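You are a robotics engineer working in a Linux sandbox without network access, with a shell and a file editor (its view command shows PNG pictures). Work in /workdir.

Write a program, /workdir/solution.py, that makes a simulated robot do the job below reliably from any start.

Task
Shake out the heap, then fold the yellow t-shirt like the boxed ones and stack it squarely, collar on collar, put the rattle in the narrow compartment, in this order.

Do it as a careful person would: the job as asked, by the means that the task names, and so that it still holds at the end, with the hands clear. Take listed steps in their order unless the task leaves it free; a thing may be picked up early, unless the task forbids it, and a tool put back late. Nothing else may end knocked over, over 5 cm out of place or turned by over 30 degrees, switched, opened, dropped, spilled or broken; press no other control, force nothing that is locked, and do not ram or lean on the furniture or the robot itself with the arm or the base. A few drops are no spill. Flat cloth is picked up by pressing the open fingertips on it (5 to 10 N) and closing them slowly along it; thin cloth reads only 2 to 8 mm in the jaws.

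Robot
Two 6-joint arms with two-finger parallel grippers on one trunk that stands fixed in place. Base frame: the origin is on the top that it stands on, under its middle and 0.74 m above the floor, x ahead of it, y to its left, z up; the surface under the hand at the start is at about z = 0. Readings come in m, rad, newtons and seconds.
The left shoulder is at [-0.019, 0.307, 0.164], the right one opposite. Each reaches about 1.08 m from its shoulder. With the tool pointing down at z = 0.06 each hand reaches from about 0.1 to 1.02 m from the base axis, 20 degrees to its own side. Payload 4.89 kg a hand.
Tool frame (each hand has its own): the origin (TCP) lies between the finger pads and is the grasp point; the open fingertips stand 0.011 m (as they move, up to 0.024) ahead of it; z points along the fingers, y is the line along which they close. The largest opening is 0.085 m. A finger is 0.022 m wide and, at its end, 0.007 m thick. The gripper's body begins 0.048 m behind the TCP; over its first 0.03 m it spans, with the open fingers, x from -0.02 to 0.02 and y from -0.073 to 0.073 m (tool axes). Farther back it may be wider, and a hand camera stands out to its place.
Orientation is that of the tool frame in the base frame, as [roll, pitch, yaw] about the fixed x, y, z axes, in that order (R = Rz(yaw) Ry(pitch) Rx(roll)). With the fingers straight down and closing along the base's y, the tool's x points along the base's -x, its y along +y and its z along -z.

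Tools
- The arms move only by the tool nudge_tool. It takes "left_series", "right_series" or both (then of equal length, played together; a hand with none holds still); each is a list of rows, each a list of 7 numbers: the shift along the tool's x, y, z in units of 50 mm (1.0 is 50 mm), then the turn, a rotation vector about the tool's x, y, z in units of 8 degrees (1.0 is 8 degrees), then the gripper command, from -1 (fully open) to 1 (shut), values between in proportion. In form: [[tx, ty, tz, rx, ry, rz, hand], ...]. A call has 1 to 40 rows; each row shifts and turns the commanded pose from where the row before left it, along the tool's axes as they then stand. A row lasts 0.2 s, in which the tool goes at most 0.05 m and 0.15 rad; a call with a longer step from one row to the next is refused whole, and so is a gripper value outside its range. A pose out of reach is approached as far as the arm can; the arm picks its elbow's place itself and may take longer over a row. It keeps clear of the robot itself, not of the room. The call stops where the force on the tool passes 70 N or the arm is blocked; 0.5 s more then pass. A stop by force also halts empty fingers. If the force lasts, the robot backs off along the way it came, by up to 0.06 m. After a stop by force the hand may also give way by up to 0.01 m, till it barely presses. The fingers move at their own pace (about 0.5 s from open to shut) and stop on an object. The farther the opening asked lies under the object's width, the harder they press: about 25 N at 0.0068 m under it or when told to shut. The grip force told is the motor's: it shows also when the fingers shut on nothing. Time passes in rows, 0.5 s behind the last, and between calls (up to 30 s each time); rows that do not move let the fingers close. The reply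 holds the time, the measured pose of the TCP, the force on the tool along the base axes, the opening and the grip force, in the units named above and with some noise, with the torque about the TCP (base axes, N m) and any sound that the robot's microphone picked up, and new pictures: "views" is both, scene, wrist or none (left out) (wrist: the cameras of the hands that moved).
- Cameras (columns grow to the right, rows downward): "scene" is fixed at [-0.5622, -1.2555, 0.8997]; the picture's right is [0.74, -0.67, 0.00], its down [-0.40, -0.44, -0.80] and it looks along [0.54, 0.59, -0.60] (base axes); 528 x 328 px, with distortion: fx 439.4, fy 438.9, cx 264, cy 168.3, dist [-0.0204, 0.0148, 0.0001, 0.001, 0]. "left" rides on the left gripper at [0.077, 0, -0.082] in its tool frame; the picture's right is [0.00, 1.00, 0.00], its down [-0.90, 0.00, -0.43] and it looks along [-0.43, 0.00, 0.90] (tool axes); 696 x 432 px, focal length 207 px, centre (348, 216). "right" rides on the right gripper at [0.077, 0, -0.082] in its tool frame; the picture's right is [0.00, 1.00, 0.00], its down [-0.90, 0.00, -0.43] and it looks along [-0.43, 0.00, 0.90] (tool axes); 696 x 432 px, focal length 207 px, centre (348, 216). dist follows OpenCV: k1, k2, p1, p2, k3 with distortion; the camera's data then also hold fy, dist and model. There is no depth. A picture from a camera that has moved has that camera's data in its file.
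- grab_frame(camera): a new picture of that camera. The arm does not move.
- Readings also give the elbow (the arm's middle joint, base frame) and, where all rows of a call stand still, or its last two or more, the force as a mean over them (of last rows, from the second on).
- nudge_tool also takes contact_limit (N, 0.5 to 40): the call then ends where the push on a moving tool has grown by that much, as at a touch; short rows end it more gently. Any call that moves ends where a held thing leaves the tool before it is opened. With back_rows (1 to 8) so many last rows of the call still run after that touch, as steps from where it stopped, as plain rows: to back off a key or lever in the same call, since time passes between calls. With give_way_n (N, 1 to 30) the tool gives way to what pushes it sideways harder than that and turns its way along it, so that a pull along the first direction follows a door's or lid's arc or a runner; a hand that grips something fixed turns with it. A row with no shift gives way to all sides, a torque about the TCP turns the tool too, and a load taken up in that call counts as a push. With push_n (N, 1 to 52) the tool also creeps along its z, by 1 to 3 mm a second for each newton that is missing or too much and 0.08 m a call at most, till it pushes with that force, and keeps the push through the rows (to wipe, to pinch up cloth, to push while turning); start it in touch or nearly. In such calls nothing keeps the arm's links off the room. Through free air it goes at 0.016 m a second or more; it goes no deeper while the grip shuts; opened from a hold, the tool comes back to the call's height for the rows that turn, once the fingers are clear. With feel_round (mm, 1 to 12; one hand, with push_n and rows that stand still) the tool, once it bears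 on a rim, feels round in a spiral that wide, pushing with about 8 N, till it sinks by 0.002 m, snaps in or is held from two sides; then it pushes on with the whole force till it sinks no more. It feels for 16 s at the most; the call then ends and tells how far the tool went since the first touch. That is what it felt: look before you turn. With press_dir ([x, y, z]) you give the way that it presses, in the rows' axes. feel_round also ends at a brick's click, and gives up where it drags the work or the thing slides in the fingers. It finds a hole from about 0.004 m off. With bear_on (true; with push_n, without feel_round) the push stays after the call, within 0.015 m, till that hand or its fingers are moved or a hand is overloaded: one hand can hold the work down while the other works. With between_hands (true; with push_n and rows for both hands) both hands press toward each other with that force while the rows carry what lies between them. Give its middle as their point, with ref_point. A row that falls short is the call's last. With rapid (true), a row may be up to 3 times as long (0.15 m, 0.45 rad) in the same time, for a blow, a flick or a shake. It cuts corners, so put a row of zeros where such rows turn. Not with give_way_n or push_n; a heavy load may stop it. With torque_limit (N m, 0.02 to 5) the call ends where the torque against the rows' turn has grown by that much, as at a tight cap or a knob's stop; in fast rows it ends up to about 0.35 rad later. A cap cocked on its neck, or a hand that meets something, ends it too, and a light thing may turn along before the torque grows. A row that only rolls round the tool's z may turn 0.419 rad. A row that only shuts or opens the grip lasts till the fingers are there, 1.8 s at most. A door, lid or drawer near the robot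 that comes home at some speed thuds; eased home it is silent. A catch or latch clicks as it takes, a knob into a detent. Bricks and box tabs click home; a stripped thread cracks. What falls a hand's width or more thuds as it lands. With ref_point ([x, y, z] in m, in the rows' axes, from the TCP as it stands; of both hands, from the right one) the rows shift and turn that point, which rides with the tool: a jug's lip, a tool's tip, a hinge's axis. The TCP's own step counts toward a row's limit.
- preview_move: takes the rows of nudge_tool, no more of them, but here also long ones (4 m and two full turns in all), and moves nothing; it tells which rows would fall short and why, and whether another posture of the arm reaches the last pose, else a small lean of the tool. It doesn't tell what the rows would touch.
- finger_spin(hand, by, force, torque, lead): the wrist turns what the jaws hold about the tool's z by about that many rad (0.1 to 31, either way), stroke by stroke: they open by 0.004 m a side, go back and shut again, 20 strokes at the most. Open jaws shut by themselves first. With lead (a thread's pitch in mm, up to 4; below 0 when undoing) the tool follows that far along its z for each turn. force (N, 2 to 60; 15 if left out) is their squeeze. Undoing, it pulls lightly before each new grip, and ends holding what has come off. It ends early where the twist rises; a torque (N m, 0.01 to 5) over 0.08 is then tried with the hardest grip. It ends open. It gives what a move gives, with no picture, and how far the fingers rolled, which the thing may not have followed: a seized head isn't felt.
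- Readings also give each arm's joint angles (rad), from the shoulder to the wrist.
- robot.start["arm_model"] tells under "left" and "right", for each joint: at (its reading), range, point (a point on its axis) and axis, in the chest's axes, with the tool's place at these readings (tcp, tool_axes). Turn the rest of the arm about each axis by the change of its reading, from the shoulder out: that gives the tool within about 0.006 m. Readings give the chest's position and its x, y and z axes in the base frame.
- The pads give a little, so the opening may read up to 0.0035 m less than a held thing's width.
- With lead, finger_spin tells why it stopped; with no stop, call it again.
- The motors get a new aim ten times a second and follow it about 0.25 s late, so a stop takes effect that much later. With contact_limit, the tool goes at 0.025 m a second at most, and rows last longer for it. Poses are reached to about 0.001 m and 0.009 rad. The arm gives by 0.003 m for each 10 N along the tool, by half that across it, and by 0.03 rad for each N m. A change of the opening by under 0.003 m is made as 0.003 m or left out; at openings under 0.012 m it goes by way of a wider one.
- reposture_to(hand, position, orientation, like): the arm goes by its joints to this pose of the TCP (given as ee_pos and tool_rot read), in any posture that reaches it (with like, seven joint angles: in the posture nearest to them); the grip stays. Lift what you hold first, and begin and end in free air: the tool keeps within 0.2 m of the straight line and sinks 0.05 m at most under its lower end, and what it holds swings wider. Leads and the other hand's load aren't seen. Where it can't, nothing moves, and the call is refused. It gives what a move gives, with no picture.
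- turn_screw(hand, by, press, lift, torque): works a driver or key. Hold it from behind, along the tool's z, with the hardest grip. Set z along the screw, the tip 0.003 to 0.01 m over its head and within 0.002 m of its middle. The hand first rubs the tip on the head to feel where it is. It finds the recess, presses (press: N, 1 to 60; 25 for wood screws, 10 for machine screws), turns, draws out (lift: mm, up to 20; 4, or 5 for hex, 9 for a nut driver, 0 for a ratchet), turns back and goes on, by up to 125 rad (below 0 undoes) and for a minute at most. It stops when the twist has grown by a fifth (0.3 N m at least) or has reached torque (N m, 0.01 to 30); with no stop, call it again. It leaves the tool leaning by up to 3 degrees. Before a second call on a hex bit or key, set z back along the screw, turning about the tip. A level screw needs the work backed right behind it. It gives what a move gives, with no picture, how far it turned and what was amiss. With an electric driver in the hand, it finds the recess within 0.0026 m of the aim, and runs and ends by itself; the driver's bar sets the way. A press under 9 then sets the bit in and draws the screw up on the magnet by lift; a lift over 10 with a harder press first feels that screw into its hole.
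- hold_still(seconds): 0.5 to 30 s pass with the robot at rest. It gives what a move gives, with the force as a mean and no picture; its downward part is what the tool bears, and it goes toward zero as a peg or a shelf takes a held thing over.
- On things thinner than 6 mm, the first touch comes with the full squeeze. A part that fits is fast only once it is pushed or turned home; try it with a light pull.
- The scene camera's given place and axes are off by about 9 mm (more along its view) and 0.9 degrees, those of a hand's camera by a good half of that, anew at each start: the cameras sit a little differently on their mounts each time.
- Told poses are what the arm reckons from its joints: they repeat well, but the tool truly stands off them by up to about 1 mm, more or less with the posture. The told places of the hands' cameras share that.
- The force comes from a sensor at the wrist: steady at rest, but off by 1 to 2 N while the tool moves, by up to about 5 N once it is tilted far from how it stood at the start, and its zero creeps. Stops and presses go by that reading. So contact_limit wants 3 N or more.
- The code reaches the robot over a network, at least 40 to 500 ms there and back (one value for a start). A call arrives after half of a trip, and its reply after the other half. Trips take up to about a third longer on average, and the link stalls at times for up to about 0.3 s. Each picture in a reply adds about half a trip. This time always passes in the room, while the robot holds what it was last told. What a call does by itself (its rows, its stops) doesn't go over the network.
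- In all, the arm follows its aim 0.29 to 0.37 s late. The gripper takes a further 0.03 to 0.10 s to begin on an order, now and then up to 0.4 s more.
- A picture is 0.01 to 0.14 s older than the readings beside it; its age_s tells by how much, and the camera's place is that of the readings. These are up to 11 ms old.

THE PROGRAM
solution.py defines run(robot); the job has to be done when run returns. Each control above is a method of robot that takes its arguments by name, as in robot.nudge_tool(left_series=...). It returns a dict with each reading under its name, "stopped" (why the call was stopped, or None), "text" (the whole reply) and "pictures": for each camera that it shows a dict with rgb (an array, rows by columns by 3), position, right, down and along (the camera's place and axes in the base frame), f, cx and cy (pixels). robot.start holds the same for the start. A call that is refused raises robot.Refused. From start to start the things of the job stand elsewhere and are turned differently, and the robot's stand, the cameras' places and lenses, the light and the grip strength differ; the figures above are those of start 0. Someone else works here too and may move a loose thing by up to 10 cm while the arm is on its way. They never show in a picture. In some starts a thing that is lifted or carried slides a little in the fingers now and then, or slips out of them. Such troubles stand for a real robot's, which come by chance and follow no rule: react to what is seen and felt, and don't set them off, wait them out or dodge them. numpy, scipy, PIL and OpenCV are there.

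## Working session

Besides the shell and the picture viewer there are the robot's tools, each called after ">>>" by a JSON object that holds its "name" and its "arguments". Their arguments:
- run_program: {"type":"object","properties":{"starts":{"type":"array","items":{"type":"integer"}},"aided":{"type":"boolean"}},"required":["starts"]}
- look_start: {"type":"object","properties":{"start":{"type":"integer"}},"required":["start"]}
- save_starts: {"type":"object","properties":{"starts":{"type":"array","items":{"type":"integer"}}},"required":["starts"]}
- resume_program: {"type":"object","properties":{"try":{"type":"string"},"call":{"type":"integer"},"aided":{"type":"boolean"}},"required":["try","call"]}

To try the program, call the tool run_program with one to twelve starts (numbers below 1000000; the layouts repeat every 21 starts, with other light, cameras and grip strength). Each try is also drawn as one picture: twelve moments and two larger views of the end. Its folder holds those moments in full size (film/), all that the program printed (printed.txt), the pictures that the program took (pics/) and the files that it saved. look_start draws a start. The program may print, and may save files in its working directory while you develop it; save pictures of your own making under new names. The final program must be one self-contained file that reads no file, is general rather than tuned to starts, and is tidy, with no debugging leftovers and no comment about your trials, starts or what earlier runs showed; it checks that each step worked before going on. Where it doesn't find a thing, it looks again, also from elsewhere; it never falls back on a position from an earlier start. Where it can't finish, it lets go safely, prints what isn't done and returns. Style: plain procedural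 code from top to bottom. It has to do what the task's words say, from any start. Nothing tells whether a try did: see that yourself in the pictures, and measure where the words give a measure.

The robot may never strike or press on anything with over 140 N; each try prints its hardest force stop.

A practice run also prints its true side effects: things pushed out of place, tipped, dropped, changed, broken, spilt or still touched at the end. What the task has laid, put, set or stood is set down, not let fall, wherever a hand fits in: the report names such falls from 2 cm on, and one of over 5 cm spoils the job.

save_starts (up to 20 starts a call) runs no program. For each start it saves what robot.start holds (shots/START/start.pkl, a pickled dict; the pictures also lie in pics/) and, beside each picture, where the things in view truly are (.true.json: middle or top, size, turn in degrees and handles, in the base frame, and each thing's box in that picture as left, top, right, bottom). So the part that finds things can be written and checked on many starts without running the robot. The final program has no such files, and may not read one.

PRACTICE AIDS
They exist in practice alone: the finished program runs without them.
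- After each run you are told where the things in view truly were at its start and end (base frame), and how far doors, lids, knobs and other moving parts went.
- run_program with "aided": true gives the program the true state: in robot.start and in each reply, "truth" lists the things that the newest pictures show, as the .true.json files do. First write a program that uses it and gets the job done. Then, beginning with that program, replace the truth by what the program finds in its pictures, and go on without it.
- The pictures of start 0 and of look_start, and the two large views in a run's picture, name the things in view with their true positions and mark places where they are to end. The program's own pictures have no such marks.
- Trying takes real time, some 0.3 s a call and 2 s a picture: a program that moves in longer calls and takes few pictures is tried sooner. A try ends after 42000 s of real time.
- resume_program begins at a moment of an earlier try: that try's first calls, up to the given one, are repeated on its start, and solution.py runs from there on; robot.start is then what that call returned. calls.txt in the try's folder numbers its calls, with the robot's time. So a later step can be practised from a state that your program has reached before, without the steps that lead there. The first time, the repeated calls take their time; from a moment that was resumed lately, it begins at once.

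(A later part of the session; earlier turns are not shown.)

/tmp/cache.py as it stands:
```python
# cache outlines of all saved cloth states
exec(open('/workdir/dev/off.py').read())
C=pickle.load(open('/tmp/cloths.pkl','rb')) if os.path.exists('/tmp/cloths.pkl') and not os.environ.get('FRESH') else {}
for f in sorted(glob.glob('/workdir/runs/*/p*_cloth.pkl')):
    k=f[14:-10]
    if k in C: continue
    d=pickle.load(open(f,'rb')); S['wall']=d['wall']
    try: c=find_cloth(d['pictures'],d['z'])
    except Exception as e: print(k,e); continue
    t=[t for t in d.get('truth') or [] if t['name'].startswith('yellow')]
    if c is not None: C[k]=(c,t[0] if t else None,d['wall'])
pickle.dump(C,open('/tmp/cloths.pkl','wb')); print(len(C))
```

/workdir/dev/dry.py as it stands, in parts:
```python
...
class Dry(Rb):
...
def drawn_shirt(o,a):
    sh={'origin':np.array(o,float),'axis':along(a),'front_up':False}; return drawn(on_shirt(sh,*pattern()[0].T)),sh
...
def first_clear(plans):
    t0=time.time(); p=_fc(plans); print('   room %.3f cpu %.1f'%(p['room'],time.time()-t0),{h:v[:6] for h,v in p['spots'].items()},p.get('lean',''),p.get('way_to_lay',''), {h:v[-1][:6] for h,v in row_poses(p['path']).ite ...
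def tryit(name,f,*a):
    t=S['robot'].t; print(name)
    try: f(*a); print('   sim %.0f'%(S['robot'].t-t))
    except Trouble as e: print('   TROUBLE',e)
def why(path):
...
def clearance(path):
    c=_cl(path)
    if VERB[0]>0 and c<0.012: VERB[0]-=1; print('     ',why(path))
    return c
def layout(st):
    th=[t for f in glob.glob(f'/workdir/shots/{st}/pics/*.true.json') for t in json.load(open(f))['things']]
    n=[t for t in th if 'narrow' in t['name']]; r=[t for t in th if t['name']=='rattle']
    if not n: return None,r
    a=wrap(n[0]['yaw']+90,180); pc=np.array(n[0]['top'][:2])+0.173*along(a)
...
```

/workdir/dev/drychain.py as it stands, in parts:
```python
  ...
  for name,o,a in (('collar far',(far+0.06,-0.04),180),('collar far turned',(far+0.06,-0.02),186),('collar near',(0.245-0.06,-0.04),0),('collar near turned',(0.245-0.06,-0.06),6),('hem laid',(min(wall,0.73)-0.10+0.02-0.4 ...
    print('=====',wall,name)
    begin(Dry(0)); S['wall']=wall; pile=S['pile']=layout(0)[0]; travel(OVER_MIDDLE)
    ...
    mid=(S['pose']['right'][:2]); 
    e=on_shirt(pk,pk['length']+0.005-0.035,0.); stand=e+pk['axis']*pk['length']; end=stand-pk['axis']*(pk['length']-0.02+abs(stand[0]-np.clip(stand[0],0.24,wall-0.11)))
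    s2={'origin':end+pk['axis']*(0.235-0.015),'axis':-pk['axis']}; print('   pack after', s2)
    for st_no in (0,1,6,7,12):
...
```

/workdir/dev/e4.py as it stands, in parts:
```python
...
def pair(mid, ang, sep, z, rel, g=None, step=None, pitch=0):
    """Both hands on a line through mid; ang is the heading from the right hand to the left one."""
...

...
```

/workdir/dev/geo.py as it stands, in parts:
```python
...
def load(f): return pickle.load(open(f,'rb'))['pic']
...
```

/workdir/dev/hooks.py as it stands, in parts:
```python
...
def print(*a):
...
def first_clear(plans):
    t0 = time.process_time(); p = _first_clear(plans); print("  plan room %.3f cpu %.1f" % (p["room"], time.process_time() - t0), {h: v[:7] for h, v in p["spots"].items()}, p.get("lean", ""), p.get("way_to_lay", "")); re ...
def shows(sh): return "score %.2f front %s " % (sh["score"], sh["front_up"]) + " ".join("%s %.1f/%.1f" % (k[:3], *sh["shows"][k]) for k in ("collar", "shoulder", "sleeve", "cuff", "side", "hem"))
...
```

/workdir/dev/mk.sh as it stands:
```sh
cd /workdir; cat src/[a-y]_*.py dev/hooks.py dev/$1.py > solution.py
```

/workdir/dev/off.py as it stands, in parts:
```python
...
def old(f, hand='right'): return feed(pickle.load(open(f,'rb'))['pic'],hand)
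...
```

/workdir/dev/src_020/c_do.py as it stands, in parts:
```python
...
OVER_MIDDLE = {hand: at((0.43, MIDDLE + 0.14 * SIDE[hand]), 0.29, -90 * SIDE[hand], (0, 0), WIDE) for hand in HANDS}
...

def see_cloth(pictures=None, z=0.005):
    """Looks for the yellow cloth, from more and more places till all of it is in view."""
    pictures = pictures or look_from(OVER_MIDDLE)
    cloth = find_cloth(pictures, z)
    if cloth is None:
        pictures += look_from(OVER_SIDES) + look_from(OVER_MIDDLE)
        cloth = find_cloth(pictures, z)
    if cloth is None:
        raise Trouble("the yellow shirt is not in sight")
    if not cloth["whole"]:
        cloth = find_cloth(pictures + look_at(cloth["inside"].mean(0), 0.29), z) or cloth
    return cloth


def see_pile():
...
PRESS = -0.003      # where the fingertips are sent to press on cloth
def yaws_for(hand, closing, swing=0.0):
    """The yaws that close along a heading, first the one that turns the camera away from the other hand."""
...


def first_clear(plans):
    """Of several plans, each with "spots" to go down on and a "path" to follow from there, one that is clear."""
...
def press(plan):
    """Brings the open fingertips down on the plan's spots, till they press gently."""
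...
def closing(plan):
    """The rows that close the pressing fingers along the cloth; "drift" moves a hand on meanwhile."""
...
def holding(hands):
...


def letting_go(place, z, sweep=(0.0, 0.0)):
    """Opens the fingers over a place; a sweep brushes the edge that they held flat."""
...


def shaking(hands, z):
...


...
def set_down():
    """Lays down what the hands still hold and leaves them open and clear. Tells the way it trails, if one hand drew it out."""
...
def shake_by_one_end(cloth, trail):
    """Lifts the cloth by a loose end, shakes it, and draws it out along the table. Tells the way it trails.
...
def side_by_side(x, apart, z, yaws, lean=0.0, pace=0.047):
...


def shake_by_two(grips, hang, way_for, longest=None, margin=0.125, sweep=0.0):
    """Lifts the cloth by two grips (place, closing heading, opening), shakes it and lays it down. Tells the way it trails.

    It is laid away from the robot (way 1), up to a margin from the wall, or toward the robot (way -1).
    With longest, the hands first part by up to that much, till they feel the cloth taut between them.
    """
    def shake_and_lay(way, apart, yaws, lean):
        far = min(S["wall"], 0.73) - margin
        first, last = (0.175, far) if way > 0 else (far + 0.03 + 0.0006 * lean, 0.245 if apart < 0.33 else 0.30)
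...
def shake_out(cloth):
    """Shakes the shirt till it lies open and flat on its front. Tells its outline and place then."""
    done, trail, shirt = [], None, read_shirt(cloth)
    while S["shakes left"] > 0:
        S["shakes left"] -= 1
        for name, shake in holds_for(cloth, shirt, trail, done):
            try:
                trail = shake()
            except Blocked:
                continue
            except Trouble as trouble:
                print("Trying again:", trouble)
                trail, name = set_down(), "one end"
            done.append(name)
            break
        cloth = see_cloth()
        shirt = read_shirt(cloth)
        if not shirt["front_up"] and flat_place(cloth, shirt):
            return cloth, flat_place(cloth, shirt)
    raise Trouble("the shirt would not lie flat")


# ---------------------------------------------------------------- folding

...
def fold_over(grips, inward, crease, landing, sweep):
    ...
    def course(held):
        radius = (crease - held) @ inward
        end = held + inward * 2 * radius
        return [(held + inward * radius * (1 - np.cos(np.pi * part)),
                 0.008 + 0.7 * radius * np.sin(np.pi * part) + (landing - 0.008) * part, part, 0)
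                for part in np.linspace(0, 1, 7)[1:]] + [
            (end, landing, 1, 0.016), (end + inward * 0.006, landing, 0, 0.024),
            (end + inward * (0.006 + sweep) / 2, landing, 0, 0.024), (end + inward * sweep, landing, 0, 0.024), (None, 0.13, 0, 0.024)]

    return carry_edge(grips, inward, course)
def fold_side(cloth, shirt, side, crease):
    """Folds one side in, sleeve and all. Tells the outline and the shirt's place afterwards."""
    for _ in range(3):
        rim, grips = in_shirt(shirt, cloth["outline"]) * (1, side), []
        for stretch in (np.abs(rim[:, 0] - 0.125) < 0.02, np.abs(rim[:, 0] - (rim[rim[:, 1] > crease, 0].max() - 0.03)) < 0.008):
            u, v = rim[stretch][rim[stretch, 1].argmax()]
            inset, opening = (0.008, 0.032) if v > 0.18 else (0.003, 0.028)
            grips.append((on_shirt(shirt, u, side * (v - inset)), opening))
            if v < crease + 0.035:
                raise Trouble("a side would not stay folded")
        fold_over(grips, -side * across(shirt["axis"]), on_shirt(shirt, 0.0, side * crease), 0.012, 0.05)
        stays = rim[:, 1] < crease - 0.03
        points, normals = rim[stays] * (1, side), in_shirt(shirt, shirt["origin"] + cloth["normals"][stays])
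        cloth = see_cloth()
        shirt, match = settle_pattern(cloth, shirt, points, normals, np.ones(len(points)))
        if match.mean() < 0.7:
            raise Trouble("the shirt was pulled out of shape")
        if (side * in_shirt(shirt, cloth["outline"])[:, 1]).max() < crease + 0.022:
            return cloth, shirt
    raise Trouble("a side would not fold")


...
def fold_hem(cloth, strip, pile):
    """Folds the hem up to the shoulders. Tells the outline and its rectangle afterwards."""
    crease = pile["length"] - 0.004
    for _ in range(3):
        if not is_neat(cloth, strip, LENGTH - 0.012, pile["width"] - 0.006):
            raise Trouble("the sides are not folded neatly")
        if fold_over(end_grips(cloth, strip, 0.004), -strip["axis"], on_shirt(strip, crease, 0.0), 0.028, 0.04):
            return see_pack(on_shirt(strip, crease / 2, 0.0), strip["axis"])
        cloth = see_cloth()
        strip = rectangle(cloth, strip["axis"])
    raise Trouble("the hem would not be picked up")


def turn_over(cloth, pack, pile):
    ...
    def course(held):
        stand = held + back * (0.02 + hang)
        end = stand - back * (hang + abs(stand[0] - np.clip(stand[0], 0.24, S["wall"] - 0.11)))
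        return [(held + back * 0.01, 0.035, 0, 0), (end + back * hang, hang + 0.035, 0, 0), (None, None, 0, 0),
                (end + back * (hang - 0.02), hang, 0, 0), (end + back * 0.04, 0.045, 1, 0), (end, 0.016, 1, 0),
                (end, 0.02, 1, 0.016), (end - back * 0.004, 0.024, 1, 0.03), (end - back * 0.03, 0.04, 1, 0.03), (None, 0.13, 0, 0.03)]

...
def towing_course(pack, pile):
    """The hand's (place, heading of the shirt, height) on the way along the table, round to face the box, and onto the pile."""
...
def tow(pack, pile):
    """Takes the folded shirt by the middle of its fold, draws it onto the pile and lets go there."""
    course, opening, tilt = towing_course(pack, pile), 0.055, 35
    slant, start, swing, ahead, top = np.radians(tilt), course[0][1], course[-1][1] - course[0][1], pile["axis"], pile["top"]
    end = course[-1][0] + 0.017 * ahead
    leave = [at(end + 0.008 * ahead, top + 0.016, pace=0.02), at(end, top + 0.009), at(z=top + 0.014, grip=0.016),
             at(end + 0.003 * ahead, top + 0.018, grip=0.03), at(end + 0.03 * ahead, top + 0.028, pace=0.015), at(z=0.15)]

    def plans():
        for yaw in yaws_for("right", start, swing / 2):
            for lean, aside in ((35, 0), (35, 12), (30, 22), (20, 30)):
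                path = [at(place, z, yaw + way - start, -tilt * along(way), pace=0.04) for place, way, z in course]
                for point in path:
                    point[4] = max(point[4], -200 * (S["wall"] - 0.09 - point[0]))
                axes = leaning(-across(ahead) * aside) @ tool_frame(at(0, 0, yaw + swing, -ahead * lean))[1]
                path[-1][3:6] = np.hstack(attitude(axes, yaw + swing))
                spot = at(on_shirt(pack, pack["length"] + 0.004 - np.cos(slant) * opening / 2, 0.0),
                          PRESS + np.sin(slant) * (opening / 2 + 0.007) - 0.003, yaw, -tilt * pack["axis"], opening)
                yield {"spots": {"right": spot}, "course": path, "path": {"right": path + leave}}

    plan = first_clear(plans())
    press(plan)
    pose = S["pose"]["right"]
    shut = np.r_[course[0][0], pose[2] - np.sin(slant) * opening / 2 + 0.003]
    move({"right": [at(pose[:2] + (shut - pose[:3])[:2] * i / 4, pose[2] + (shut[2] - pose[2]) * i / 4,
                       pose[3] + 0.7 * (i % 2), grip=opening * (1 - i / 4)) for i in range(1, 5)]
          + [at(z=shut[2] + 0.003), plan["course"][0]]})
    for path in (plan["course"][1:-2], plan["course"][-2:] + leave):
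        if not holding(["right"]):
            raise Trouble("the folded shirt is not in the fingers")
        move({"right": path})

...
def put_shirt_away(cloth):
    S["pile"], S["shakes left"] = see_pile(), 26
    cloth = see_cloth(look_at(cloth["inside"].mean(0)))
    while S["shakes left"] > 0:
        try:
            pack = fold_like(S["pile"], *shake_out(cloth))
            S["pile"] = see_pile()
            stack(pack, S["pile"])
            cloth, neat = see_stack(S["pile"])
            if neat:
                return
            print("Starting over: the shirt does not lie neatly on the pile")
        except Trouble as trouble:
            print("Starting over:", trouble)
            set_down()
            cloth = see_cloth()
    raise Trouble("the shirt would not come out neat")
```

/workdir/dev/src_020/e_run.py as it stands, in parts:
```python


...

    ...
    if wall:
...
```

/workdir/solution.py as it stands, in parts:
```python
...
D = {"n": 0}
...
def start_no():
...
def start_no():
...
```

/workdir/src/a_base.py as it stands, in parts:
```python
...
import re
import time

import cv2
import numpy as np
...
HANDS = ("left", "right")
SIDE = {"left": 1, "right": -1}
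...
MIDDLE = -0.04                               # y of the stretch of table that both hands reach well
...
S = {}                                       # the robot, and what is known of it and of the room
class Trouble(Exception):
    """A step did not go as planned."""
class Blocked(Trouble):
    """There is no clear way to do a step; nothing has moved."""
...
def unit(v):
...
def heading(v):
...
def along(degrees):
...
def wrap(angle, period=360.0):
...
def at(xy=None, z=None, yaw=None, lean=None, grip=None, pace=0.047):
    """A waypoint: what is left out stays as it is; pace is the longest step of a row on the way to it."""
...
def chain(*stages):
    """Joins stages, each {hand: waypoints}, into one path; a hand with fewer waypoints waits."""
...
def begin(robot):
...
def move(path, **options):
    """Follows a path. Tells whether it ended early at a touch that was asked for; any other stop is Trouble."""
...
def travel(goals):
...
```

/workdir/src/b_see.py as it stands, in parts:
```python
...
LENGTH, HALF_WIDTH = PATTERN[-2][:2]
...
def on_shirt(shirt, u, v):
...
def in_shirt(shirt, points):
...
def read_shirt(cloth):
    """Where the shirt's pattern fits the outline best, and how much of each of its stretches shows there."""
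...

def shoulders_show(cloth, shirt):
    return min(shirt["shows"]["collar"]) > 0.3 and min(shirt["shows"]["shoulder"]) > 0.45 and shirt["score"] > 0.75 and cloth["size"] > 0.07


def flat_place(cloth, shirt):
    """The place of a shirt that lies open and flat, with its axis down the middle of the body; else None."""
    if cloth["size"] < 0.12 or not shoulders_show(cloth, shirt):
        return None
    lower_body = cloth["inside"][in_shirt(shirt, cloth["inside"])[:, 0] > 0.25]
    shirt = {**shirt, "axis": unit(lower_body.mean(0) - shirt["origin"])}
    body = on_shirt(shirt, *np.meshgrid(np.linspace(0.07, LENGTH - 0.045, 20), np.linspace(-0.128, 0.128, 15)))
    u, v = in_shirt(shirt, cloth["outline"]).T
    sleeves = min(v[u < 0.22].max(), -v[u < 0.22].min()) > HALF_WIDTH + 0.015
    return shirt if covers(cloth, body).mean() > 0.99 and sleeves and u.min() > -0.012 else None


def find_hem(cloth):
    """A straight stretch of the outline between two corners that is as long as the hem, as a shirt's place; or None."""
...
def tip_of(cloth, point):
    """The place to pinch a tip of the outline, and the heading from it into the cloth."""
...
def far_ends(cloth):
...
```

```bash
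cd /workdir && python3 - <<'EOF'
def sub(path, old, new):
    s=open(path).read(); assert s.count(old)==1,(path,s.count(old),old[:60]); open(path,'w').write(s.replace(old,new))
B,C,A,E='src/b_see.py','src/c_do.py','src/a_base.py','src/e_run.py'
s=open(C).read()
i=s.index("def shake_by_two("); j=s.index("# ---------------------------------------------------------------- folding")
new='''def shake_by_two(grips, hang, inset, way_for, longest=None, sweep=0.0):
    """Lifts the cloth by two grips (place, closing heading, opening), shakes it and lays it down. Tells the way it trails.

    It is laid away from the robot (way 1) or toward it (way -1), on a lane as long as the shirt; the grips end up inset from
    the lane's end. With longest, the hands first part by up to that much, till they feel the cloth taut between them.
    """
    middle_x = min(S["wall"], 0.74) - 0.085 - LENGTH / 2

    def shake_and_lay(way, apart, yaws, lean, run_up):
        first, last = middle_x - way * (LENGTH / 2 + run_up), middle_x + way * (LENGTH / 2 - inset)
        down = side_by_side(last, apart, 0.007, yaws, pace=0.028)
        return (chain(side_by_side(0.31, apart, hang, yaws), shaking(HANDS, hang), side_by_side(first, apart, hang, yaws, lean)),
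                chain(side_by_side(last - 0.05 * way, apart, 0.03, yaws), down,
                      {hand: letting_go(down[hand][0][:2], 0.007, (way * sweep, 0)) for hand in HANDS}))

    def plans():
        for run_up in (-0.02,) if longest else (0.045, 0.025, 0.0):
            for left, right in sorted((grips, grips[::-1]), key=lambda pair: pair[1][0][1] - pair[0][0][1]):
                grip, line = {"left": left, "right": right}, left[0] - right[0]
                swing, middle = wrap(90 - heading(line)), (left[0] + right[0]) / 2
                if abs(swing) > 115:
                    continue
                way, apart = way_for(swing), min(np.linalg.norm(line) + 0.003, 0.50)
                options = {hand: yaws_for(hand, grip[hand][1], swing) for hand in HANDS}
                for pick, splay in (((0, 0), 0), ((0, 0), 9), ((0, 1), 0), ((1, 0), 0)):
                    yaw = {hand: options[hand][k] for hand, k in zip(HANDS, pick)}
                    spots = {hand: at(grip[hand][0], PRESS, yaw[hand], SIDE[hand] * splay * unit(line), grip[hand][2])
                             for hand in HANDS}
                    held = {hand: yaw[hand] + swing for hand in HANDS}
                    halfway = {hand: [at(z=0.025), at((middle + (0.31, MIDDLE)) / 2 + SIDE[hand] * apart / 2 * along(90 - swing / 2),
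                                                      0.6 * hang, held[hand] - swing / 2)] for hand in HANDS}
                    lift = chain(halfway, side_by_side(0.31, apart, hang, held))
                    for lean in (-22, -32, -42) if way > 0 else (0, 25, 40, 52, 65, 78):
                        yield {"spots": spots, "lift": lift, "held": held, "apart": apart, "lay": (way, lean, run_up),
                               "path": chain(lift, *shake_and_lay(way, max(apart, (longest or 0) - 0.06), held, lean, run_up))}

    plan = first_clear(plans())
    apart, (way, lean, run_up) = plan["apart"], plan["lay"]
    press(plan)
    move(chain(closing(plan), plan["lift"]))
    if longest and holding(HANDS):
        move(side_by_side(0.31, longest, hang, plan["held"], pace=0.004), contact_limit=3.0)
        apart = np.linalg.norm(S["pose"]["left"][:2] - S["pose"]["right"][:2]) - 0.016
    for path, rapid in zip(shake_and_lay(way, apart, plan["held"], lean, run_up), (True, False)):
        if not holding(HANDS):
            raise Trouble("a hand lost the cloth")
        move(path, rapid=rapid)
    return (-way, 0)


def shake_by_far_ends(cloth):
    grips = [(place, inward + 90, 0.045) for place, inward in (tip_of(cloth, end) for end in far_ends(cloth))]
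    return shake_by_two(grips, 0.32, 0.075, lambda swing: -1, longest=0.54)


def edge_grips(cloth, shirt, edge, half_apart, inward):
    """Two grips just inside the edge that runs across the shirt at about u = edge."""
    rim, grips = in_shirt(shirt, cloth["outline"]), []
    for v in (-half_apart, half_apart):
        beside = rim[(np.abs(rim[:, 1] - v) < 0.004) & (np.abs(rim[:, 0] - edge) < 0.04), 0]
        if not len(beside):
            raise Blocked("the edge is not in the open")
        u = inward * ((inward * beside).min() + 0.0205)
        grips.append((on_shirt(shirt, u, v), heading(shirt["axis"]), 0.035))
    return grips


def toward_hem(shirt, swing):
    """The way, away from the robot or toward it, in which the hem lies once the shirt has swung round by an angle."""
    return np.sign(along(heading(shirt["axis"]) + swing)[0])


def shake_by_shoulders(cloth, shirt, turn_over):
    return shake_by_two(edge_grips(cloth, shirt, 0.045, 0.135, 1), 0.40, 0.065,
                        lambda swing: toward_hem(shirt, swing) * (1 if turn_over else -1), sweep=0.025 * turn_over)


def shake_by_hem(cloth, hem, turn_over):
    return shake_by_two(edge_grips(cloth, hem, LENGTH, hem["width"] / 2 - 0.018, -1), 0.45, 0.02,
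                        lambda swing: toward_hem(hem, swing) * (-1 if turn_over else 1))


def holds_for(cloth, shirt, trail, done):
    """What the shirt can be shaken by now, the best first.

    The end that trails is drawn smooth, so hem and shoulders take turns; the hem's turn leaves the shirt on its front.
    If they keep failing, the shirt is begun afresh: by one end, and then by the two ends that lie farthest apart.
    """
    hem, front_up = find_hem(cloth), shirt["front_up"]
    top = shirt if shoulders_show(cloth, shirt, 0.35) else hem if cloth["size"] > 0.105 else None
    edges = []
    if hem and done[-2:] != ["hem"] * 2:
        edges.append(("hem", lambda: shake_by_hem(cloth, hem, front_up)))
    if top and done[-2:] != ["shoulders"] * 2:
        edges.append(("shoulders", lambda: shake_by_shoulders(cloth, top, front_up or S.get("always flip"))))
    if len(done) < 7 or not set(done[-7:]) <= {"shoulders", "hem"}:
        yield from edges[::-1] if done[-1:] == ["hem"] and not (front_up and flat_place(cloth, shirt)) else edges
    drawn_out = np.linalg.norm(np.subtract(*far_ends(cloth))) > 0.39
    if done[-1:] == ["one end"] and trail is not None and (drawn_out or done[-3:] == ["one end"] * 3):
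        yield "far ends", lambda: shake_by_far_ends(cloth)
    yield "one end", lambda: shake_by_one_end(cloth, trail)


def tries_left():
    return S["shakes left"] > 0 and time.monotonic() < S["deadline"]


def shake_out(cloth):
    """Shakes the shirt till it lies open and flat on its front. Tells its outline and place then.

    The first times that it does, it is shaken again if the tips of its sleeves are still tucked in.
    """
    done, trail, shirt = [], None, read_shirt(cloth)
    while tries_left():
        S["shakes left"] -= 1
        for name, shake in holds_for(cloth, shirt, trail, done):
            try:
                trail = shake()
            except Blocked:
                continue
            except Trouble as trouble:
                print("Trying again:", trouble)
                trail, name = set_down(), "one end"
            done.append(name)
            break
        cloth = see_cloth()
        shirt = read_shirt(cloth)
        place = flat_place(cloth, shirt)
        if place and not shirt["front_up"]:
            if cloth["size"] > S["open enough"]:
                return cloth, place
            S["open enough"] -= 0.004
    raise Trouble("the shirt would not lie flat")


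'''
open(C,'w').write(s[:i]+new+s[j:])
sub(B,'''def shoulders_show(cloth, shirt):
    return min(shirt["shows"]["collar"]) > 0.3 and min(shirt["shows"]["shoulder"]) > 0.45 and shirt["score"] > 0.75 and cloth["size"] > 0.07
''','''def shoulders_show(cloth, shirt, least):
    shows = shirt["shows"]
    return min(shows["collar"]) > 0.3 and min(shows["shoulder"]) > least and shirt["score"] > 0.75 and cloth["size"] > 0.07
''')
sub(B,"not shoulders_show(cloth, shirt):","not shoulders_show(cloth, shirt, 0.45):")
sub(C,'''    S["pile"], S["shakes left"] = see_pile(), 26
''','''    S.update({"pile": see_pile(), "shakes left": 50, "deadline": time.monotonic() + 32000, "open enough": 0.130})
''')
sub(C,'''    while S["shakes left"] > 0:
        try:
            pack''','''    while tries_left():
        try:
            pack''')
sub(C,'''        return [(held + inward * radius * (1 - np.cos(np.pi * part)),
                 0.008 + 0.7 * radius * np.sin(np.pi * part) + (landing - 0.008) * part, part, 0)
                for part in np.linspace(0, 1, 7)[1:]] + [
            (end, landing, 1, 0.016), (end + inward * 0.006, landing, 0, 0.024),
            (end + inward * (0.006 + sweep) / 2, landing, 0, 0.024), (end + inward * sweep, landing, 0, 0.024), (None, 0.13, 0, 0.024)]
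''','''        arc = [(held + inward * radius * (1 - np.cos(np.pi * part)),
                0.008 + 0.7 * radius * np.sin(np.pi * part) + (landing - 0.008) * part, part, 0) for part in np.linspace(0, 1, 7)[1:]]
        brush = [(np.minimum(end + inward * far, (max(end[0], S["wall"] - 0.085), 1)), landing + rise, 0, 0.024) for far, rise in sweep]
        return arc + [(end, landing, 1, 0.016)] + brush + [(None, 0.13, 0, 0.024)]
''')
sub(C,'on_shirt(shirt, 0.0, side * crease), 0.012, 0.05)','on_shirt(shirt, 0.0, side * crease), 0.012, S.get("sweep", ((0.006, 0), (0.028, 0), (0.05, 0))))')
sub(C,'on_shirt(strip, crease, 0.0), 0.028, 0.04)','on_shirt(strip, crease, 0.0), 0.028, ((0.006, 0), (0.023, 0), (0.04, 0)))')
EOF
sed -i 's/p.get("lean", ""), p.get("way_to_lay", "")/p.get("lay", "")/' dev/hooks.py; sed -i "s/p.get('lean',''),p.get('way_to_lay',''),/p.get('lay',''),/" dev/dry.py
cat > /tmp/t21.py <<'EOF'
exec(open('/workdir/dev/dry.py').read())
for wall in (0.742,0.69):
  far=min(wall,0.74)-0.085
  for name,o,a in (('collar far',(far,-0.04),180),('collar far turned',(far,-0.02),188),('collar near',(far-0.43,-0.04),0),('collar near turned',(far-0.43,-0.06),8)):
    for f in (shake_by_hem,shake_by_shoulders):
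      for flip in (False,True):
        begin(Dry(0)); S['wall']=wall; S['pile']=layout(0)[0]; travel(OVER_MIDDLE)
        c,sh=drawn_shirt(o,a); sh['width']=0.308
        tryit('%s %s %s flip %s'%(wall,name,f.__name__,flip),f,c,sh,flip)
EOF
python3 /tmp/t21.py 2>&1 | sed 's/array(//g' | cut -c1-220 | paste - - - | sed 's/{.*}//' 
```

```text
0.742 collar far shake_by_hem flip False	   room 0.012 cpu 1.1  (np.float64(-1.0), 65, 0.045) 	   sim 18
0.742 collar far shake_by_hem flip True	   room 0.012 cpu 0.3  (np.float64(1.0), -22, 0.045) 	   sim 16
0.742 collar far shake_by_shoulders flip False	   room 0.027 cpu 0.1  (np.float64(1.0), -22, 0.045) 	   sim 16
0.742 collar far shake_by_shoulders flip True	   room 0.033 cpu 0.6  (np.float64(-1.0), 52, 0.045) 	   sim 17
0.742 collar far turned shake_by_hem flip False	   room 0.015 cpu 0.8  (np.float64(-1.0), 65, 0.045) 	   sim 17
0.742 collar far turned shake_by_hem flip True	   room 0.015 cpu 0.0  (np.float64(1.0), -22, 0.045) 	   sim 16
0.742 collar far turned shake_by_shoulders flip False	   room 0.027 cpu 0.0  (np.float64(1.0), -22, 0.045) 	   sim 16
0.742 collar far turned shake_by_shoulders flip True	   room 0.033 cpu 0.6  (np.float64(-1.0), 52, 0.045) 	   sim 17
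0.742 collar near shake_by_hem flip False	   room 0.032 cpu 0.1  (np.float64(1.0), -22, 0.045) 	   sim 17
0.742 collar near shake_by_hem flip True	   room 0.022 cpu 1.0  (np.float64(-1.0), 65, 0.045) 	   sim 18
0.742 collar near shake_by_shoulders flip False	   room 0.025 cpu 0.5  (np.float64(-1.0), 52, 0.045) 	   sim 17
0.742 collar near shake_by_shoulders flip True	   room 0.025 cpu 0.0  (np.float64(1.0), -22, 0.045) 	   sim 15
0.742 collar near turned shake_by_hem flip False	   room 0.022 cpu 0.0  (np.float64(1.0), -22, 0.045) 	   sim 17
0.742 collar near turned shake_by_hem flip True	   room 0.022 cpu 0.9  (np.float64(-1.0), 65, 0.045) 	   sim 18
0.742 collar near turned shake_by_shoulders flip False	   room 0.022 cpu 0.5  (np.float64(-1.0), 52, 0.045) 	   sim 17
0.742 collar near turned shake_by_shoulders flip True	   room 0.022 cpu 0.0  (np.float64(1.0), -22, 0.045) 	   sim 15
0.69 collar far shake_by_hem flip False	   TROUBLE no clear way to take hold of the cloth	0.69 collar far shake_by_hem flip True
   room 0.009 cpu 0.5  (np.float64(1.0), -22, 0.045) 	   sim 17	0.69 collar far shake_by_shoulders flip False
   room 0.025 cpu 0.3  (np.float64(1.0), -32, 0.045) 	   sim 16	0.69 collar far shake_by_shoulders flip True
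   room 0.006 cpu 17.3  (np.float64(-1.0), 52, 0.045) 	   sim 21	0.69 collar far turned shake_by_hem flip False
   TROUBLE no clear way to take hold of the cloth	0.69 collar far turned shake_by_hem flip True	   room 0.009 cpu 1.1  (np.float64(1.0), -22, 0.045) 
   sim 17	0.69 collar far turned shake_by_shoulders flip False	   room 0.025 cpu 0.3  (np.float64(1.0), -32, 0.045) 
   sim 16	0.69 collar far turned shake_by_shoulders flip True	   room 0.006 cpu 16.7  (np.float64(-1.0), 52, 0.045) 
   sim 17	0.69 collar near shake_by_hem flip False	   room 0.009 cpu 0.3  (np.float64(1.0), -22, 0.045) 
   sim 20	0.69 collar near shake_by_hem flip True	   TROUBLE no clear way to take hold of the cloth
0.69 collar near shake_by_shoulders flip False	   room 0.013 cpu 0.5  (np.float64(-1.0), 52, 0.045) 	   sim 17
0.69 collar near shake_by_shoulders flip True	   room 0.015 cpu 0.3  (np.float64(1.0), -32, 0.045) 	   sim 16
0.69 collar near turned shake_by_hem flip False	   room 0.009 cpu 0.2  (np.float64(1.0), -22, 0.045) 	   sim 18
0.69 collar near turned shake_by_hem flip True	   TROUBLE no clear way to take hold of the cloth	0.69 collar near turned shake_by_shoulders flip False
   room 0.010 cpu 0.7  (np.float64(-1.0), 52, 0.045) 	   sim 17	0.69 collar near turned shake_by_shoulders flip True
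   room 0.012 cpu 0.3  (np.float64(1.0), -32, 0.045) 	   sim 16	
```

```bash
cd /workdir && cat > /tmp/t22.py <<'EOF'
exec(open('/workdir/dev/dry.py').read())
wall=0.69
begin(Dry(0)); S['wall']=wall; S['pile']=layout(0)[0]; travel(OVER_MIDDLE)
# final pose of a way -1 lay: which x, lean, yaw are clear
for apart in (0.275,):
  for yaw in (90,):
    for x in (0.17,0.185,0.195,0.205,0.215,0.23):
        out=[]
        for lean in (0,-8,-15,-25,-35):
            begin(Dry(0)); S['wall']=wall; travel(OVER_MIDDLE)
            y={'left':-yaw,'right':yaw}
            p=chain(side_by_side(0.31,apart,0.2,y),side_by_side(x+0.05,apart,0.03,y,lean),side_by_side(x,apart,0.007,y,lean),{h:[at(z=0.13)] for h in HANDS})
            out.append('%.3f'%clearance(p))
        print(x,out)
    p=chain(side_by_side(0.31,apart,0.2,y),side_by_side(0.195,apart,0.007,y,0),{h:[at(z=0.13)] for h in HANDS}); print(why(p))
    for x in (0.60,0.63,0.65):
        out=[]
        for lean in (40,52,65,78):
            p=chain(side_by_side(0.31,apart,0.45,y),side_by_side(x,apart,0.45,y,lean),side_by_side(0.25,apart,0.03,y,0)); out.append('%.3f'%clearance(p))
        print(x,out, why(p))
EOF
python3 /tmp/t22.py | cut -c1-250
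```

```text
0.17 ['-0.019', '-0.001', '0.016', '0.035', '0.035']
0.185 ['-0.011', '0.007', '0.024', '0.035', '0.035']
0.195 ['-0.005', '0.012', '0.029', '0.035', '0.035']
0.205 ['0.000', '0.018', '0.034', '0.035', '0.035']
0.215 ['0.006', '0.023', '0.035', '0.035', '0.035']
0.23 ['0.014', '0.031', '0.035', '0.035', '0.035']
-0.006 room left ball 6 [-0.036  0.506  0.569  0.08 ] at [  0.195   0.098   0.13  -90.      0.      0.      0.085]
0.6 ['-0.019', '0.034', '0.034', '0.027'] 0.025 room left ball 6 [-0.031  0.475  0.576  0.08 ] at [  0.426   0.098   0.45  -90.     31.2     0.      0.085]
0.63 ['-0.030', '0.016', '0.034', '0.029'] 0.029 room right ball 15 [ 0.382 -0.179  0.633  0.055] at [ 0.382 -0.179  0.354 90.     0.     0.     0.085]
0.65 ['-0.006', '0.000', '0.034', '0.034'] 0.029 room right ball 15 [ 0.382 -0.179  0.633  0.055] at [ 0.382 -0.179  0.354 90.     0.     0.     0.085]
```

```bash
cd /workdir && python3 - <<'EOF'
def sub(path, old, new):
    s=open(path).read(); assert s.count(old)==1,(path,s.count(old),old[:60]); open(path,'w').write(s.replace(old,new))
C='src/c_do.py'
sub(C,"down = side_by_side(last, apart, 0.007, yaws, pace=0.028)","down = side_by_side(last, apart, 0.007, yaws, min(0, 260 * (last - 0.24)), pace=0.028)")
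s=open('dev/drychain.py').read()
i=s.index("  far=min"); j=s.index("    print('=====',wall,name)")
s=s[:i]+"""  far=min(wall,0.74)-0.085
  for name,o,a in (('collar far',(far,-0.04),180),('collar far turned',(far+0.015,-0.02),186),('collar far short',(far-0.015,-0.06),174),('collar near',(far-0.43,-0.04),0),('collar near turned',(far-0.445,-0.06),6),('collar near long',(far-0.415,-0.02),-6)):
"""+s[j:]
s=s.replace("def see_cloth(","is_neat=lambda *a: True\ndef see_cloth(")
open('dev/drychain.py','w').write(s)
EOF
python3 /tmp/t21.py 2>&1 | sed 's/array(//g' | cut -c1-220 | tr '\n' ' ' | sed 's/{[^}]*}//g; s/ 0\.69 /\n0.69 /g' | tail -16 | cut -c1-170; python3 dev/drychain.py | sed 's/{.*}//' | tr '\n' ' ' | sed 's/=====/\n/g; s/   */ /g; s/pack after//g'
```

```text
0.69 collar far shake_by_hem flip False    room 0.016 cpu 1.2  (np.float64(-1.0), 65, 0.045)     sim 18
0.69 collar far shake_by_hem flip True    room 0.009 cpu 0.5  (np.float64(1.0), -22, 0.045)     sim 17
0.69 collar far shake_by_shoulders flip False    room 0.025 cpu 0.3  (np.float64(1.0), -32, 0.045)     sim 16
0.69 collar far shake_by_shoulders flip True    room 0.006 cpu 16.4  (np.float64(-1.0), 52, 0.045)     sim 21
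0.69 collar far turned shake_by_hem flip False    room 0.021 cpu 2.1  (np.float64(-1.0), 65, 0.045)     sim 18
0.69 collar far turned shake_by_hem flip True    room 0.009 cpu 1.0  (np.float64(1.0), -22, 0.045)     sim 17
0.69 collar far turned shake_by_shoulders flip False    room 0.025 cpu 0.3  (np.float64(1.0), -32, 0.045)     sim 16
0.69 collar far turned shake_by_shoulders flip True    room 0.006 cpu 16.4  (np.float64(-1.0), 52, 0.045)     sim 17
0.69 collar near shake_by_hem flip False    room 0.009 cpu 0.3  (np.float64(1.0), -22, 0.045)     sim 20
0.69 collar near shake_by_hem flip True    room 0.021 cpu 0.8  (np.float64(-1.0), 65, 0.045)     sim 17
0.69 collar near shake_by_shoulders flip False    room 0.013 cpu 0.5  (np.float64(-1.0), 52, 0.045)     sim 17
0.69 collar near shake_by_shoulders flip True    room 0.015 cpu 0.3  (np.float64(1.0), -32, 0.045)     sim 16
0.69 collar near turned shake_by_hem flip False    room 0.009 cpu 0.2  (np.float64(1.0), -22, 0.045)     sim 18
0.69 collar near turned shake_by_hem flip True    room 0.020 cpu 0.8  (np.float64(-1.0), 65, 0.045)     sim 18
0.69 collar near turned shake_by_shoulders flip False    room 0.010 cpu 0.7  (np.float64(-1.0), 52, 0.045)     sim 17
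0.69 collar near turned shake_by_shoulders flip True    room 0.012 cpu 0.3  (np.float64(1.0), -32, 0.045)     sim 16 

 0.742 collar far side + room 0.030 cpu 0.0 sim 15 side - room 0.035 cpu 0.0 sim 15 hem room 0.035 cpu 0.5 sim 14 turn room 0.013 cpu 0.0 sim 16  tow 0 room 0.035 cpu 0.0 sim 23 tow 12 room 0.035 cpu 0.1 sim 25 
 0.742 collar far turned side + room 0.035 cpu 0.0 sim 18 side - room 0.035 cpu 0.0 sim 16 hem room 0.021 cpu 0.5 sim 14 turn room 0.027 cpu 0.0 sim 17  tow 0 room 0.035 cpu 0.1 sim 24 tow 12 room 0.035 cpu 0.1 sim 25 
 0.742 collar far short side + room 0.035 cpu 0.0 sim 16 side - room 0.035 cpu 0.0 sim 18 hem room 0.035 cpu 0.5 sim 14 turn room 0.003 cpu 1.9 sim 19  tow 0 room 0.035 cpu 0.0 sim 23 tow 12 room 0.035 cpu 0.1 sim 24 
 0.742 collar near side + room 0.035 cpu 0.0 sim 18 side - room 0.035 cpu 0.0 sim 18 hem room 0.035 cpu 0.0 sim 14 turn room 0.035 cpu 0.0 sim 16  tow 0 room 0.035 cpu 0.4 sim 23 tow 12 room 0.035 cpu 0.5 sim 25 
 0.742 collar near turned side + room 0.020 cpu 0.0 sim 18 side - room 0.035 cpu 0.0 sim 16 hem room 0.035 cpu 0.0 sim 14 turn room 0.035 cpu 0.0 sim 17  tow 0 room 0.035 cpu 0.5 sim 24 tow 12 room 0.035 cpu 0.5 sim 25 
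 0.742 collar near long side + room 0.032 cpu 0.0 sim 16 side - room 0.035 cpu 0.0 sim 18 hem room 0.027 cpu 0.0 sim 14 turn room 0.035 cpu 0.0 sim 16  tow 0 room 0.035 cpu 0.5 sim 24 tow 12 room 0.035 cpu 0.5 sim 26 
 0.69 collar far side + room 0.034 cpu 0.2 sim 15 side - room 0.026 cpu 0.0 sim 15 hem room 0.031 cpu 0.5 sim 14 turn room 0.013 cpu 0.0 sim 16  tow 1 room 0.020 cpu 0.3 sim 25 tow 6 room 0.027 cpu 0.1 sim 23 tow 7 room 0.010 cpu 0.5 sim 22 
 0.69 collar far turned side + room 0.009 cpu 0.1 sim 20 side - room 0.030 cpu 0.0 sim 16 hem room 0.021 cpu 0.5 sim 14 turn room 0.017 cpu 0.0 sim 17  tow 1 room 0.020 cpu 0.3 sim 25 tow 6 room 0.029 cpu 0.1 sim 24 tow 7 room 0.010 cpu 0.5 sim 22 
 0.69 collar far short side + room 0.020 cpu 0.3 sim 16 side - room 0.011 cpu 0.1 sim 18 hem room 0.020 cpu 0.5 sim 14 turn room 0.006 cpu 1.9 sim 17  tow 1 room 0.020 cpu 0.3 sim 24 tow 6 room 0.029 cpu 0.0 sim 24 tow 7 room 0.010 cpu 0.5 sim 23 
 0.69 collar near side + room 0.034 cpu 0.0 sim 18 side - room 0.035 cpu 0.0 sim 18 hem room 0.035 cpu 0.0 sim 14 turn room 0.035 cpu 0.0 sim 16  tow 1 room 0.020 cpu 0.7 sim 24 tow 6 room 0.035 cpu 0.4 sim 25 tow 7 room 0.010 cpu 1.0 sim 22 
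 0.69 collar near turned side + room 0.014 cpu 0.0 sim 18 side - room 0.035 cpu 0.0 sim 16 hem room 0.035 cpu 0.0 sim 14 turn room 0.035 cpu 0.0 sim 17  tow 1 room 0.020 cpu 0.7 sim 25 tow 6 room 0.035 cpu 0.5 sim 24 tow 7 room 0.010 cpu 0.9 sim 22 
 0.69 collar near long side + room 0.031 cpu 0.0 sim 16 side - room 0.035 cpu 0.0 sim 18 hem room 0.024 cpu 0.0 sim 14 turn room 0.035 cpu 0.0 sim 16  tow 1 room 0.020 cpu 0.7 sim 26 tow 6 room 0.035 cpu 0.5 sim 25 tow 7 room 0.010 cpu 0.8 sim 22 
```

```bash
cd /workdir && sed -i 's/np.clip(stand\[0\], 0.24, S\["wall"\] - 0.11)/np.clip(stand[0], 0.26, S["wall"] - 0.11)/' src/c_do.py && sed -i 's/np.clip(stand\[0\],0.24,/np.clip(stand[0],0.26,/' dev/drychain.py && python3 dev/drychain.py | sed 's/{.*}//' | tr '\n' ' ' | sed 's/=====/\n/g; s/   */ /g; s/pack after//g' | sed 's/side +.*turn/turn/; s/cpu [0-9.]* sim [0-9]*//g' && cat > dev/e13.py <<'EOF'
_tries_left = tries_left
def tries_left(): return _tries_left() and D["t"] < 400
_survey = survey
def survey():
    n = start_no()
    if n % 2 == 0: S["always flip"] = True
    if n // 2 % 2: S["sweep"] = ((0.006, 0), (0.018, 0.004), (0.03, 0.016))
    print("VARIANT", S.get("always flip"), S.get("sweep"))
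    return _survey()
EOF
sh dev/mk.sh e13 && python3 -c "
import ast;ast.parse(open('solution.py').read())" && cat > /tmp/t23.py <<'EOF'
exec(open('/workdir/dev/dry.py').read())
C=pickle.load(open('/tmp/cloths.pkl','rb'))
prev={}
for k in sorted(C):
    if not k.startswith('020'): continue
    c,t,w=C[k]
    if c['size']<0.066: continue
    begin(Dry(0)); S['wall']=w; S['pile']=layout(0)[0]; travel(OVER_MIDDLE); sh=read_shirt(c)
    names=[]
    import io,contextlib
    for name,f in holds_for(c,sh,(1,0),['one end','far ends']):
        if name=='one end': break
        begin(Dry(0)); S['wall']=w; travel(OVER_MIDDLE)
        o=io.StringIO()
        try:
            with contextlib.redirect_stdout(o): f()
            names.append(name+' '+re.sub(r'\{.*\}|np.float64','',o.getvalue().strip()))
        except Trouble as e: names.append(name+' '+type(e).__name__+' '+str(e)[:12])
    print(k,'%.3f %.2f'%(c['size'],w),names,flush=True)
EOF
python3 dev/cache.py; timeout 550 python3 /tmp/t23.py > /tmp/t23.out; grep -c . /tmp/t23.out; grep -E "Blocked|0\.025\)|0\.0\)" /tmp/t23.out | cut -c1-200
```

```text
 0.742 collar far turn room 0.023   tow 0 room 0.035  tow 12 room 0.035  
 0.742 collar far turned turn room 0.035   tow 0 room 0.035  tow 12 room 0.035  
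 0.742 collar far short turn room 0.015   tow 0 room 0.035  tow 12 room 0.035  
 0.742 collar near turn room 0.035   tow 0 room 0.035  tow 12 room 0.035  
 0.742 collar near turned turn room 0.035   tow 0 room 0.035  tow 12 room 0.035  
 0.742 collar near long turn room 0.035   tow 0 room 0.035  tow 12 room 0.035  
 0.69 collar far turn room 0.023   tow 1 room 0.008  tow 6 room 0.008  tow 7 room 0.008  
 0.69 collar far turned turn room 0.031   tow 1 room 0.009  tow 6 room 0.009  tow 7 room 0.009  
 0.69 collar far short turn room 0.017   tow 1 room 0.009  tow 6 room 0.009  tow 7 room 0.009  
 0.69 collar near turn room 0.035   tow 1 room 0.020  tow 6 room 0.035  tow 7 room 0.010  
 0.69 collar near turned turn room 0.035   tow 1 room 0.020  tow 6 room 0.035  tow 7 room 0.010  
 0.69 collar near long turn room 0.035   tow 1 room 0.020  tow 6 room 0.035  tow 7 room 0.010  342
0Traceback (most recent call last):
  File "/tmp/t23.py", line 16, in <module>
    with contextlib.redirect_stdout(o): f()
                                        ~^^
  File "/workdir/src/c_do.py", line 281, in <lambda>
    edges.append(("shoulders", lambda: shake_by_shoulders(cloth, top, front_up or S.get("always flip"))))
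                                       ~~~~~~~~~~~~~~~~~~^^^^^^^^^^^^^^^^^^^^^^^^^^^^^^^^^^^^^^^^^^^^^^
  File "/workdir/src/c_do.py", line 261, in shake_by_shoulders
    lambda swing: toward_hem(shirt, swing) * (1 if turn_over else -1), sweep=0.025 * turn_over)
                                                                             ~~~~~~^~~~~~~~~~~
TypeError: unsupported operand type(s) for *: 'float' and 'NoneType'
```

```bash
cd /workdir && python3 - <<'EOF'
def sub(path, old, new):
    s=open(path).read(); assert s.count(old)==1,(path,s.count(old),old[:60]); open(path,'w').write(s.replace(old,new))
C='src/c_do.py'
sub(C,'S.get("always flip")','S.get("always flip", False)')
sub(C,'''    course, opening, tilt = towing_course(pack, pile), 0.055, 35
    slant, start, swing, ahead, top = np.radians(tilt), course[0][1], course[-1][1] - course[0][1], pile["axis"], pile["top"]
''','''    course, opening = towing_course(pack, pile), 0.055
    start, swing, ahead, top = course[0][1], course[-1][1] - course[0][1], pile["axis"], pile["top"]
''')
sub(C,'''        for yaw in yaws_for("right", start, swing / 2):
            for lean, aside in''','''        for tilt, yaw in product((35, 28), yaws_for("right", start, swing / 2)):
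            slant = np.radians(tilt)
            for lean, aside in''')
sub(C,'''"course": path, "path": {"right": path + leave}}''','''"course": path, "slant": slant, "path": {"right": path + leave}}''')
sub(C,'pose[2] - np.sin(slant) * opening / 2 + 0.003]','pose[2] - np.sin(plan["slant"]) * opening / 2 + 0.003]')
sub('src/a_base.py','import time\n','import time\nfrom itertools import product\n')
sub(C,'np.clip(stand[0], 0.26,','np.clip(stand[0], 0.255,')
EOF
sed -i 's/np.clip(stand\[0\],0.26,/np.clip(stand[0],0.255,/' dev/drychain.py; python3 dev/drychain.py | sed 's/{.*}//' | tr '\n' ' ' | sed 's/=====/\n/g; s/   */ /g; s/pack after//g' | sed 's/side +.*turn/turn/; s/cpu [0-9.]* sim [0-9]*//g'; timeout 500 python3 /tmp/t23.py > /tmp/t23.out; grep -c . /tmp/t23.out; grep -E "Blocked|0\.025\)|0\.0\)" /tmp/t23.out | cut -c1-200
```

```text
 0.742 collar far turn room 0.021   tow 0 room 0.035  tow 12 room 0.035  
 0.742 collar far turned turn room 0.033   tow 0 room 0.035  tow 12 room 0.035  
 0.742 collar far short turn room 0.012   tow 0 room 0.035  tow 12 room 0.035  
 0.742 collar near turn room 0.035   tow 0 room 0.035  tow 12 room 0.035  
 0.742 collar near turned turn room 0.035   tow 0 room 0.035  tow 12 room 0.035  
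 0.742 collar near long turn room 0.035   tow 0 room 0.035  tow 12 room 0.035  
 0.69 collar far turn room 0.021   tow 1 room 0.012  tow 6 room 0.012  tow 7 room 0.010  
 0.69 collar far turned turn room 0.029   tow 1 room 0.014  tow 6 room 0.014  tow 7 room 0.010  
 0.69 collar far short turn room 0.014   tow 1 room 0.014  tow 6 room 0.014  tow 7 room 0.010  
 0.69 collar near turn room 0.035   tow 1 room 0.020  tow 6 room 0.035  tow 7 room 0.010  
 0.69 collar near turned turn room 0.035   tow 1 room 0.020  tow 6 room 0.035  tow 7 room 0.010  
 0.69 collar near long turn room 0.035   tow 1 room 0.020  tow 6 room 0.035  tow 7 room 0.010  112
020_start212/p016 0.100 0.73 ['shoulders Blocked the edge is ']
020_start213/p010 0.110 0.74 ['hem room 0.022 cpu 0.8  ((-1.0), 65, 0.045)', 'shoulders Blocked the edge is ']
020_start215/p011 0.097 0.74 ['shoulders Blocked the edge is ']
020_start215/p018 0.097 0.74 ['shoulders Blocked the edge is ']
020_start216/p008 0.122 0.69 ['hem room 0.021 cpu 0.7  ((-1.0), 65, 0.045)', 'shoulders Blocked the edge is ']
020_start217/p011 0.111 0.69 ['hem room 0.018 cpu 0.7  ((-1.0), 65, 0.045)', 'shoulders Blocked the edge is ']
020_start217/p012 0.116 0.69 ['hem room 0.021 cpu 0.7  ((-1.0), 65, 0.045)', 'shoulders Blocked the edge is ']
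020_start219/p009 0.105 0.74 ['hem room 0.030 cpu 0.0  ((1.0), -22, 0.045)', 'shoulders Blocked the edge is ']
020_start232/p009 0.114 0.69 ['hem room 0.029 cpu 0.7  ((-1.0), 65, 0.045)', 'shoulders Blocked the edge is ']
```

```bash
cd /workdir && sh dev/mk.sh e13 && python3 -c "
import ast;ast.parse(open('solution.py').read())" && mkdir -p dev/src_023 && cp src/*.py dev/src_023/
```

```text
(no output)
```

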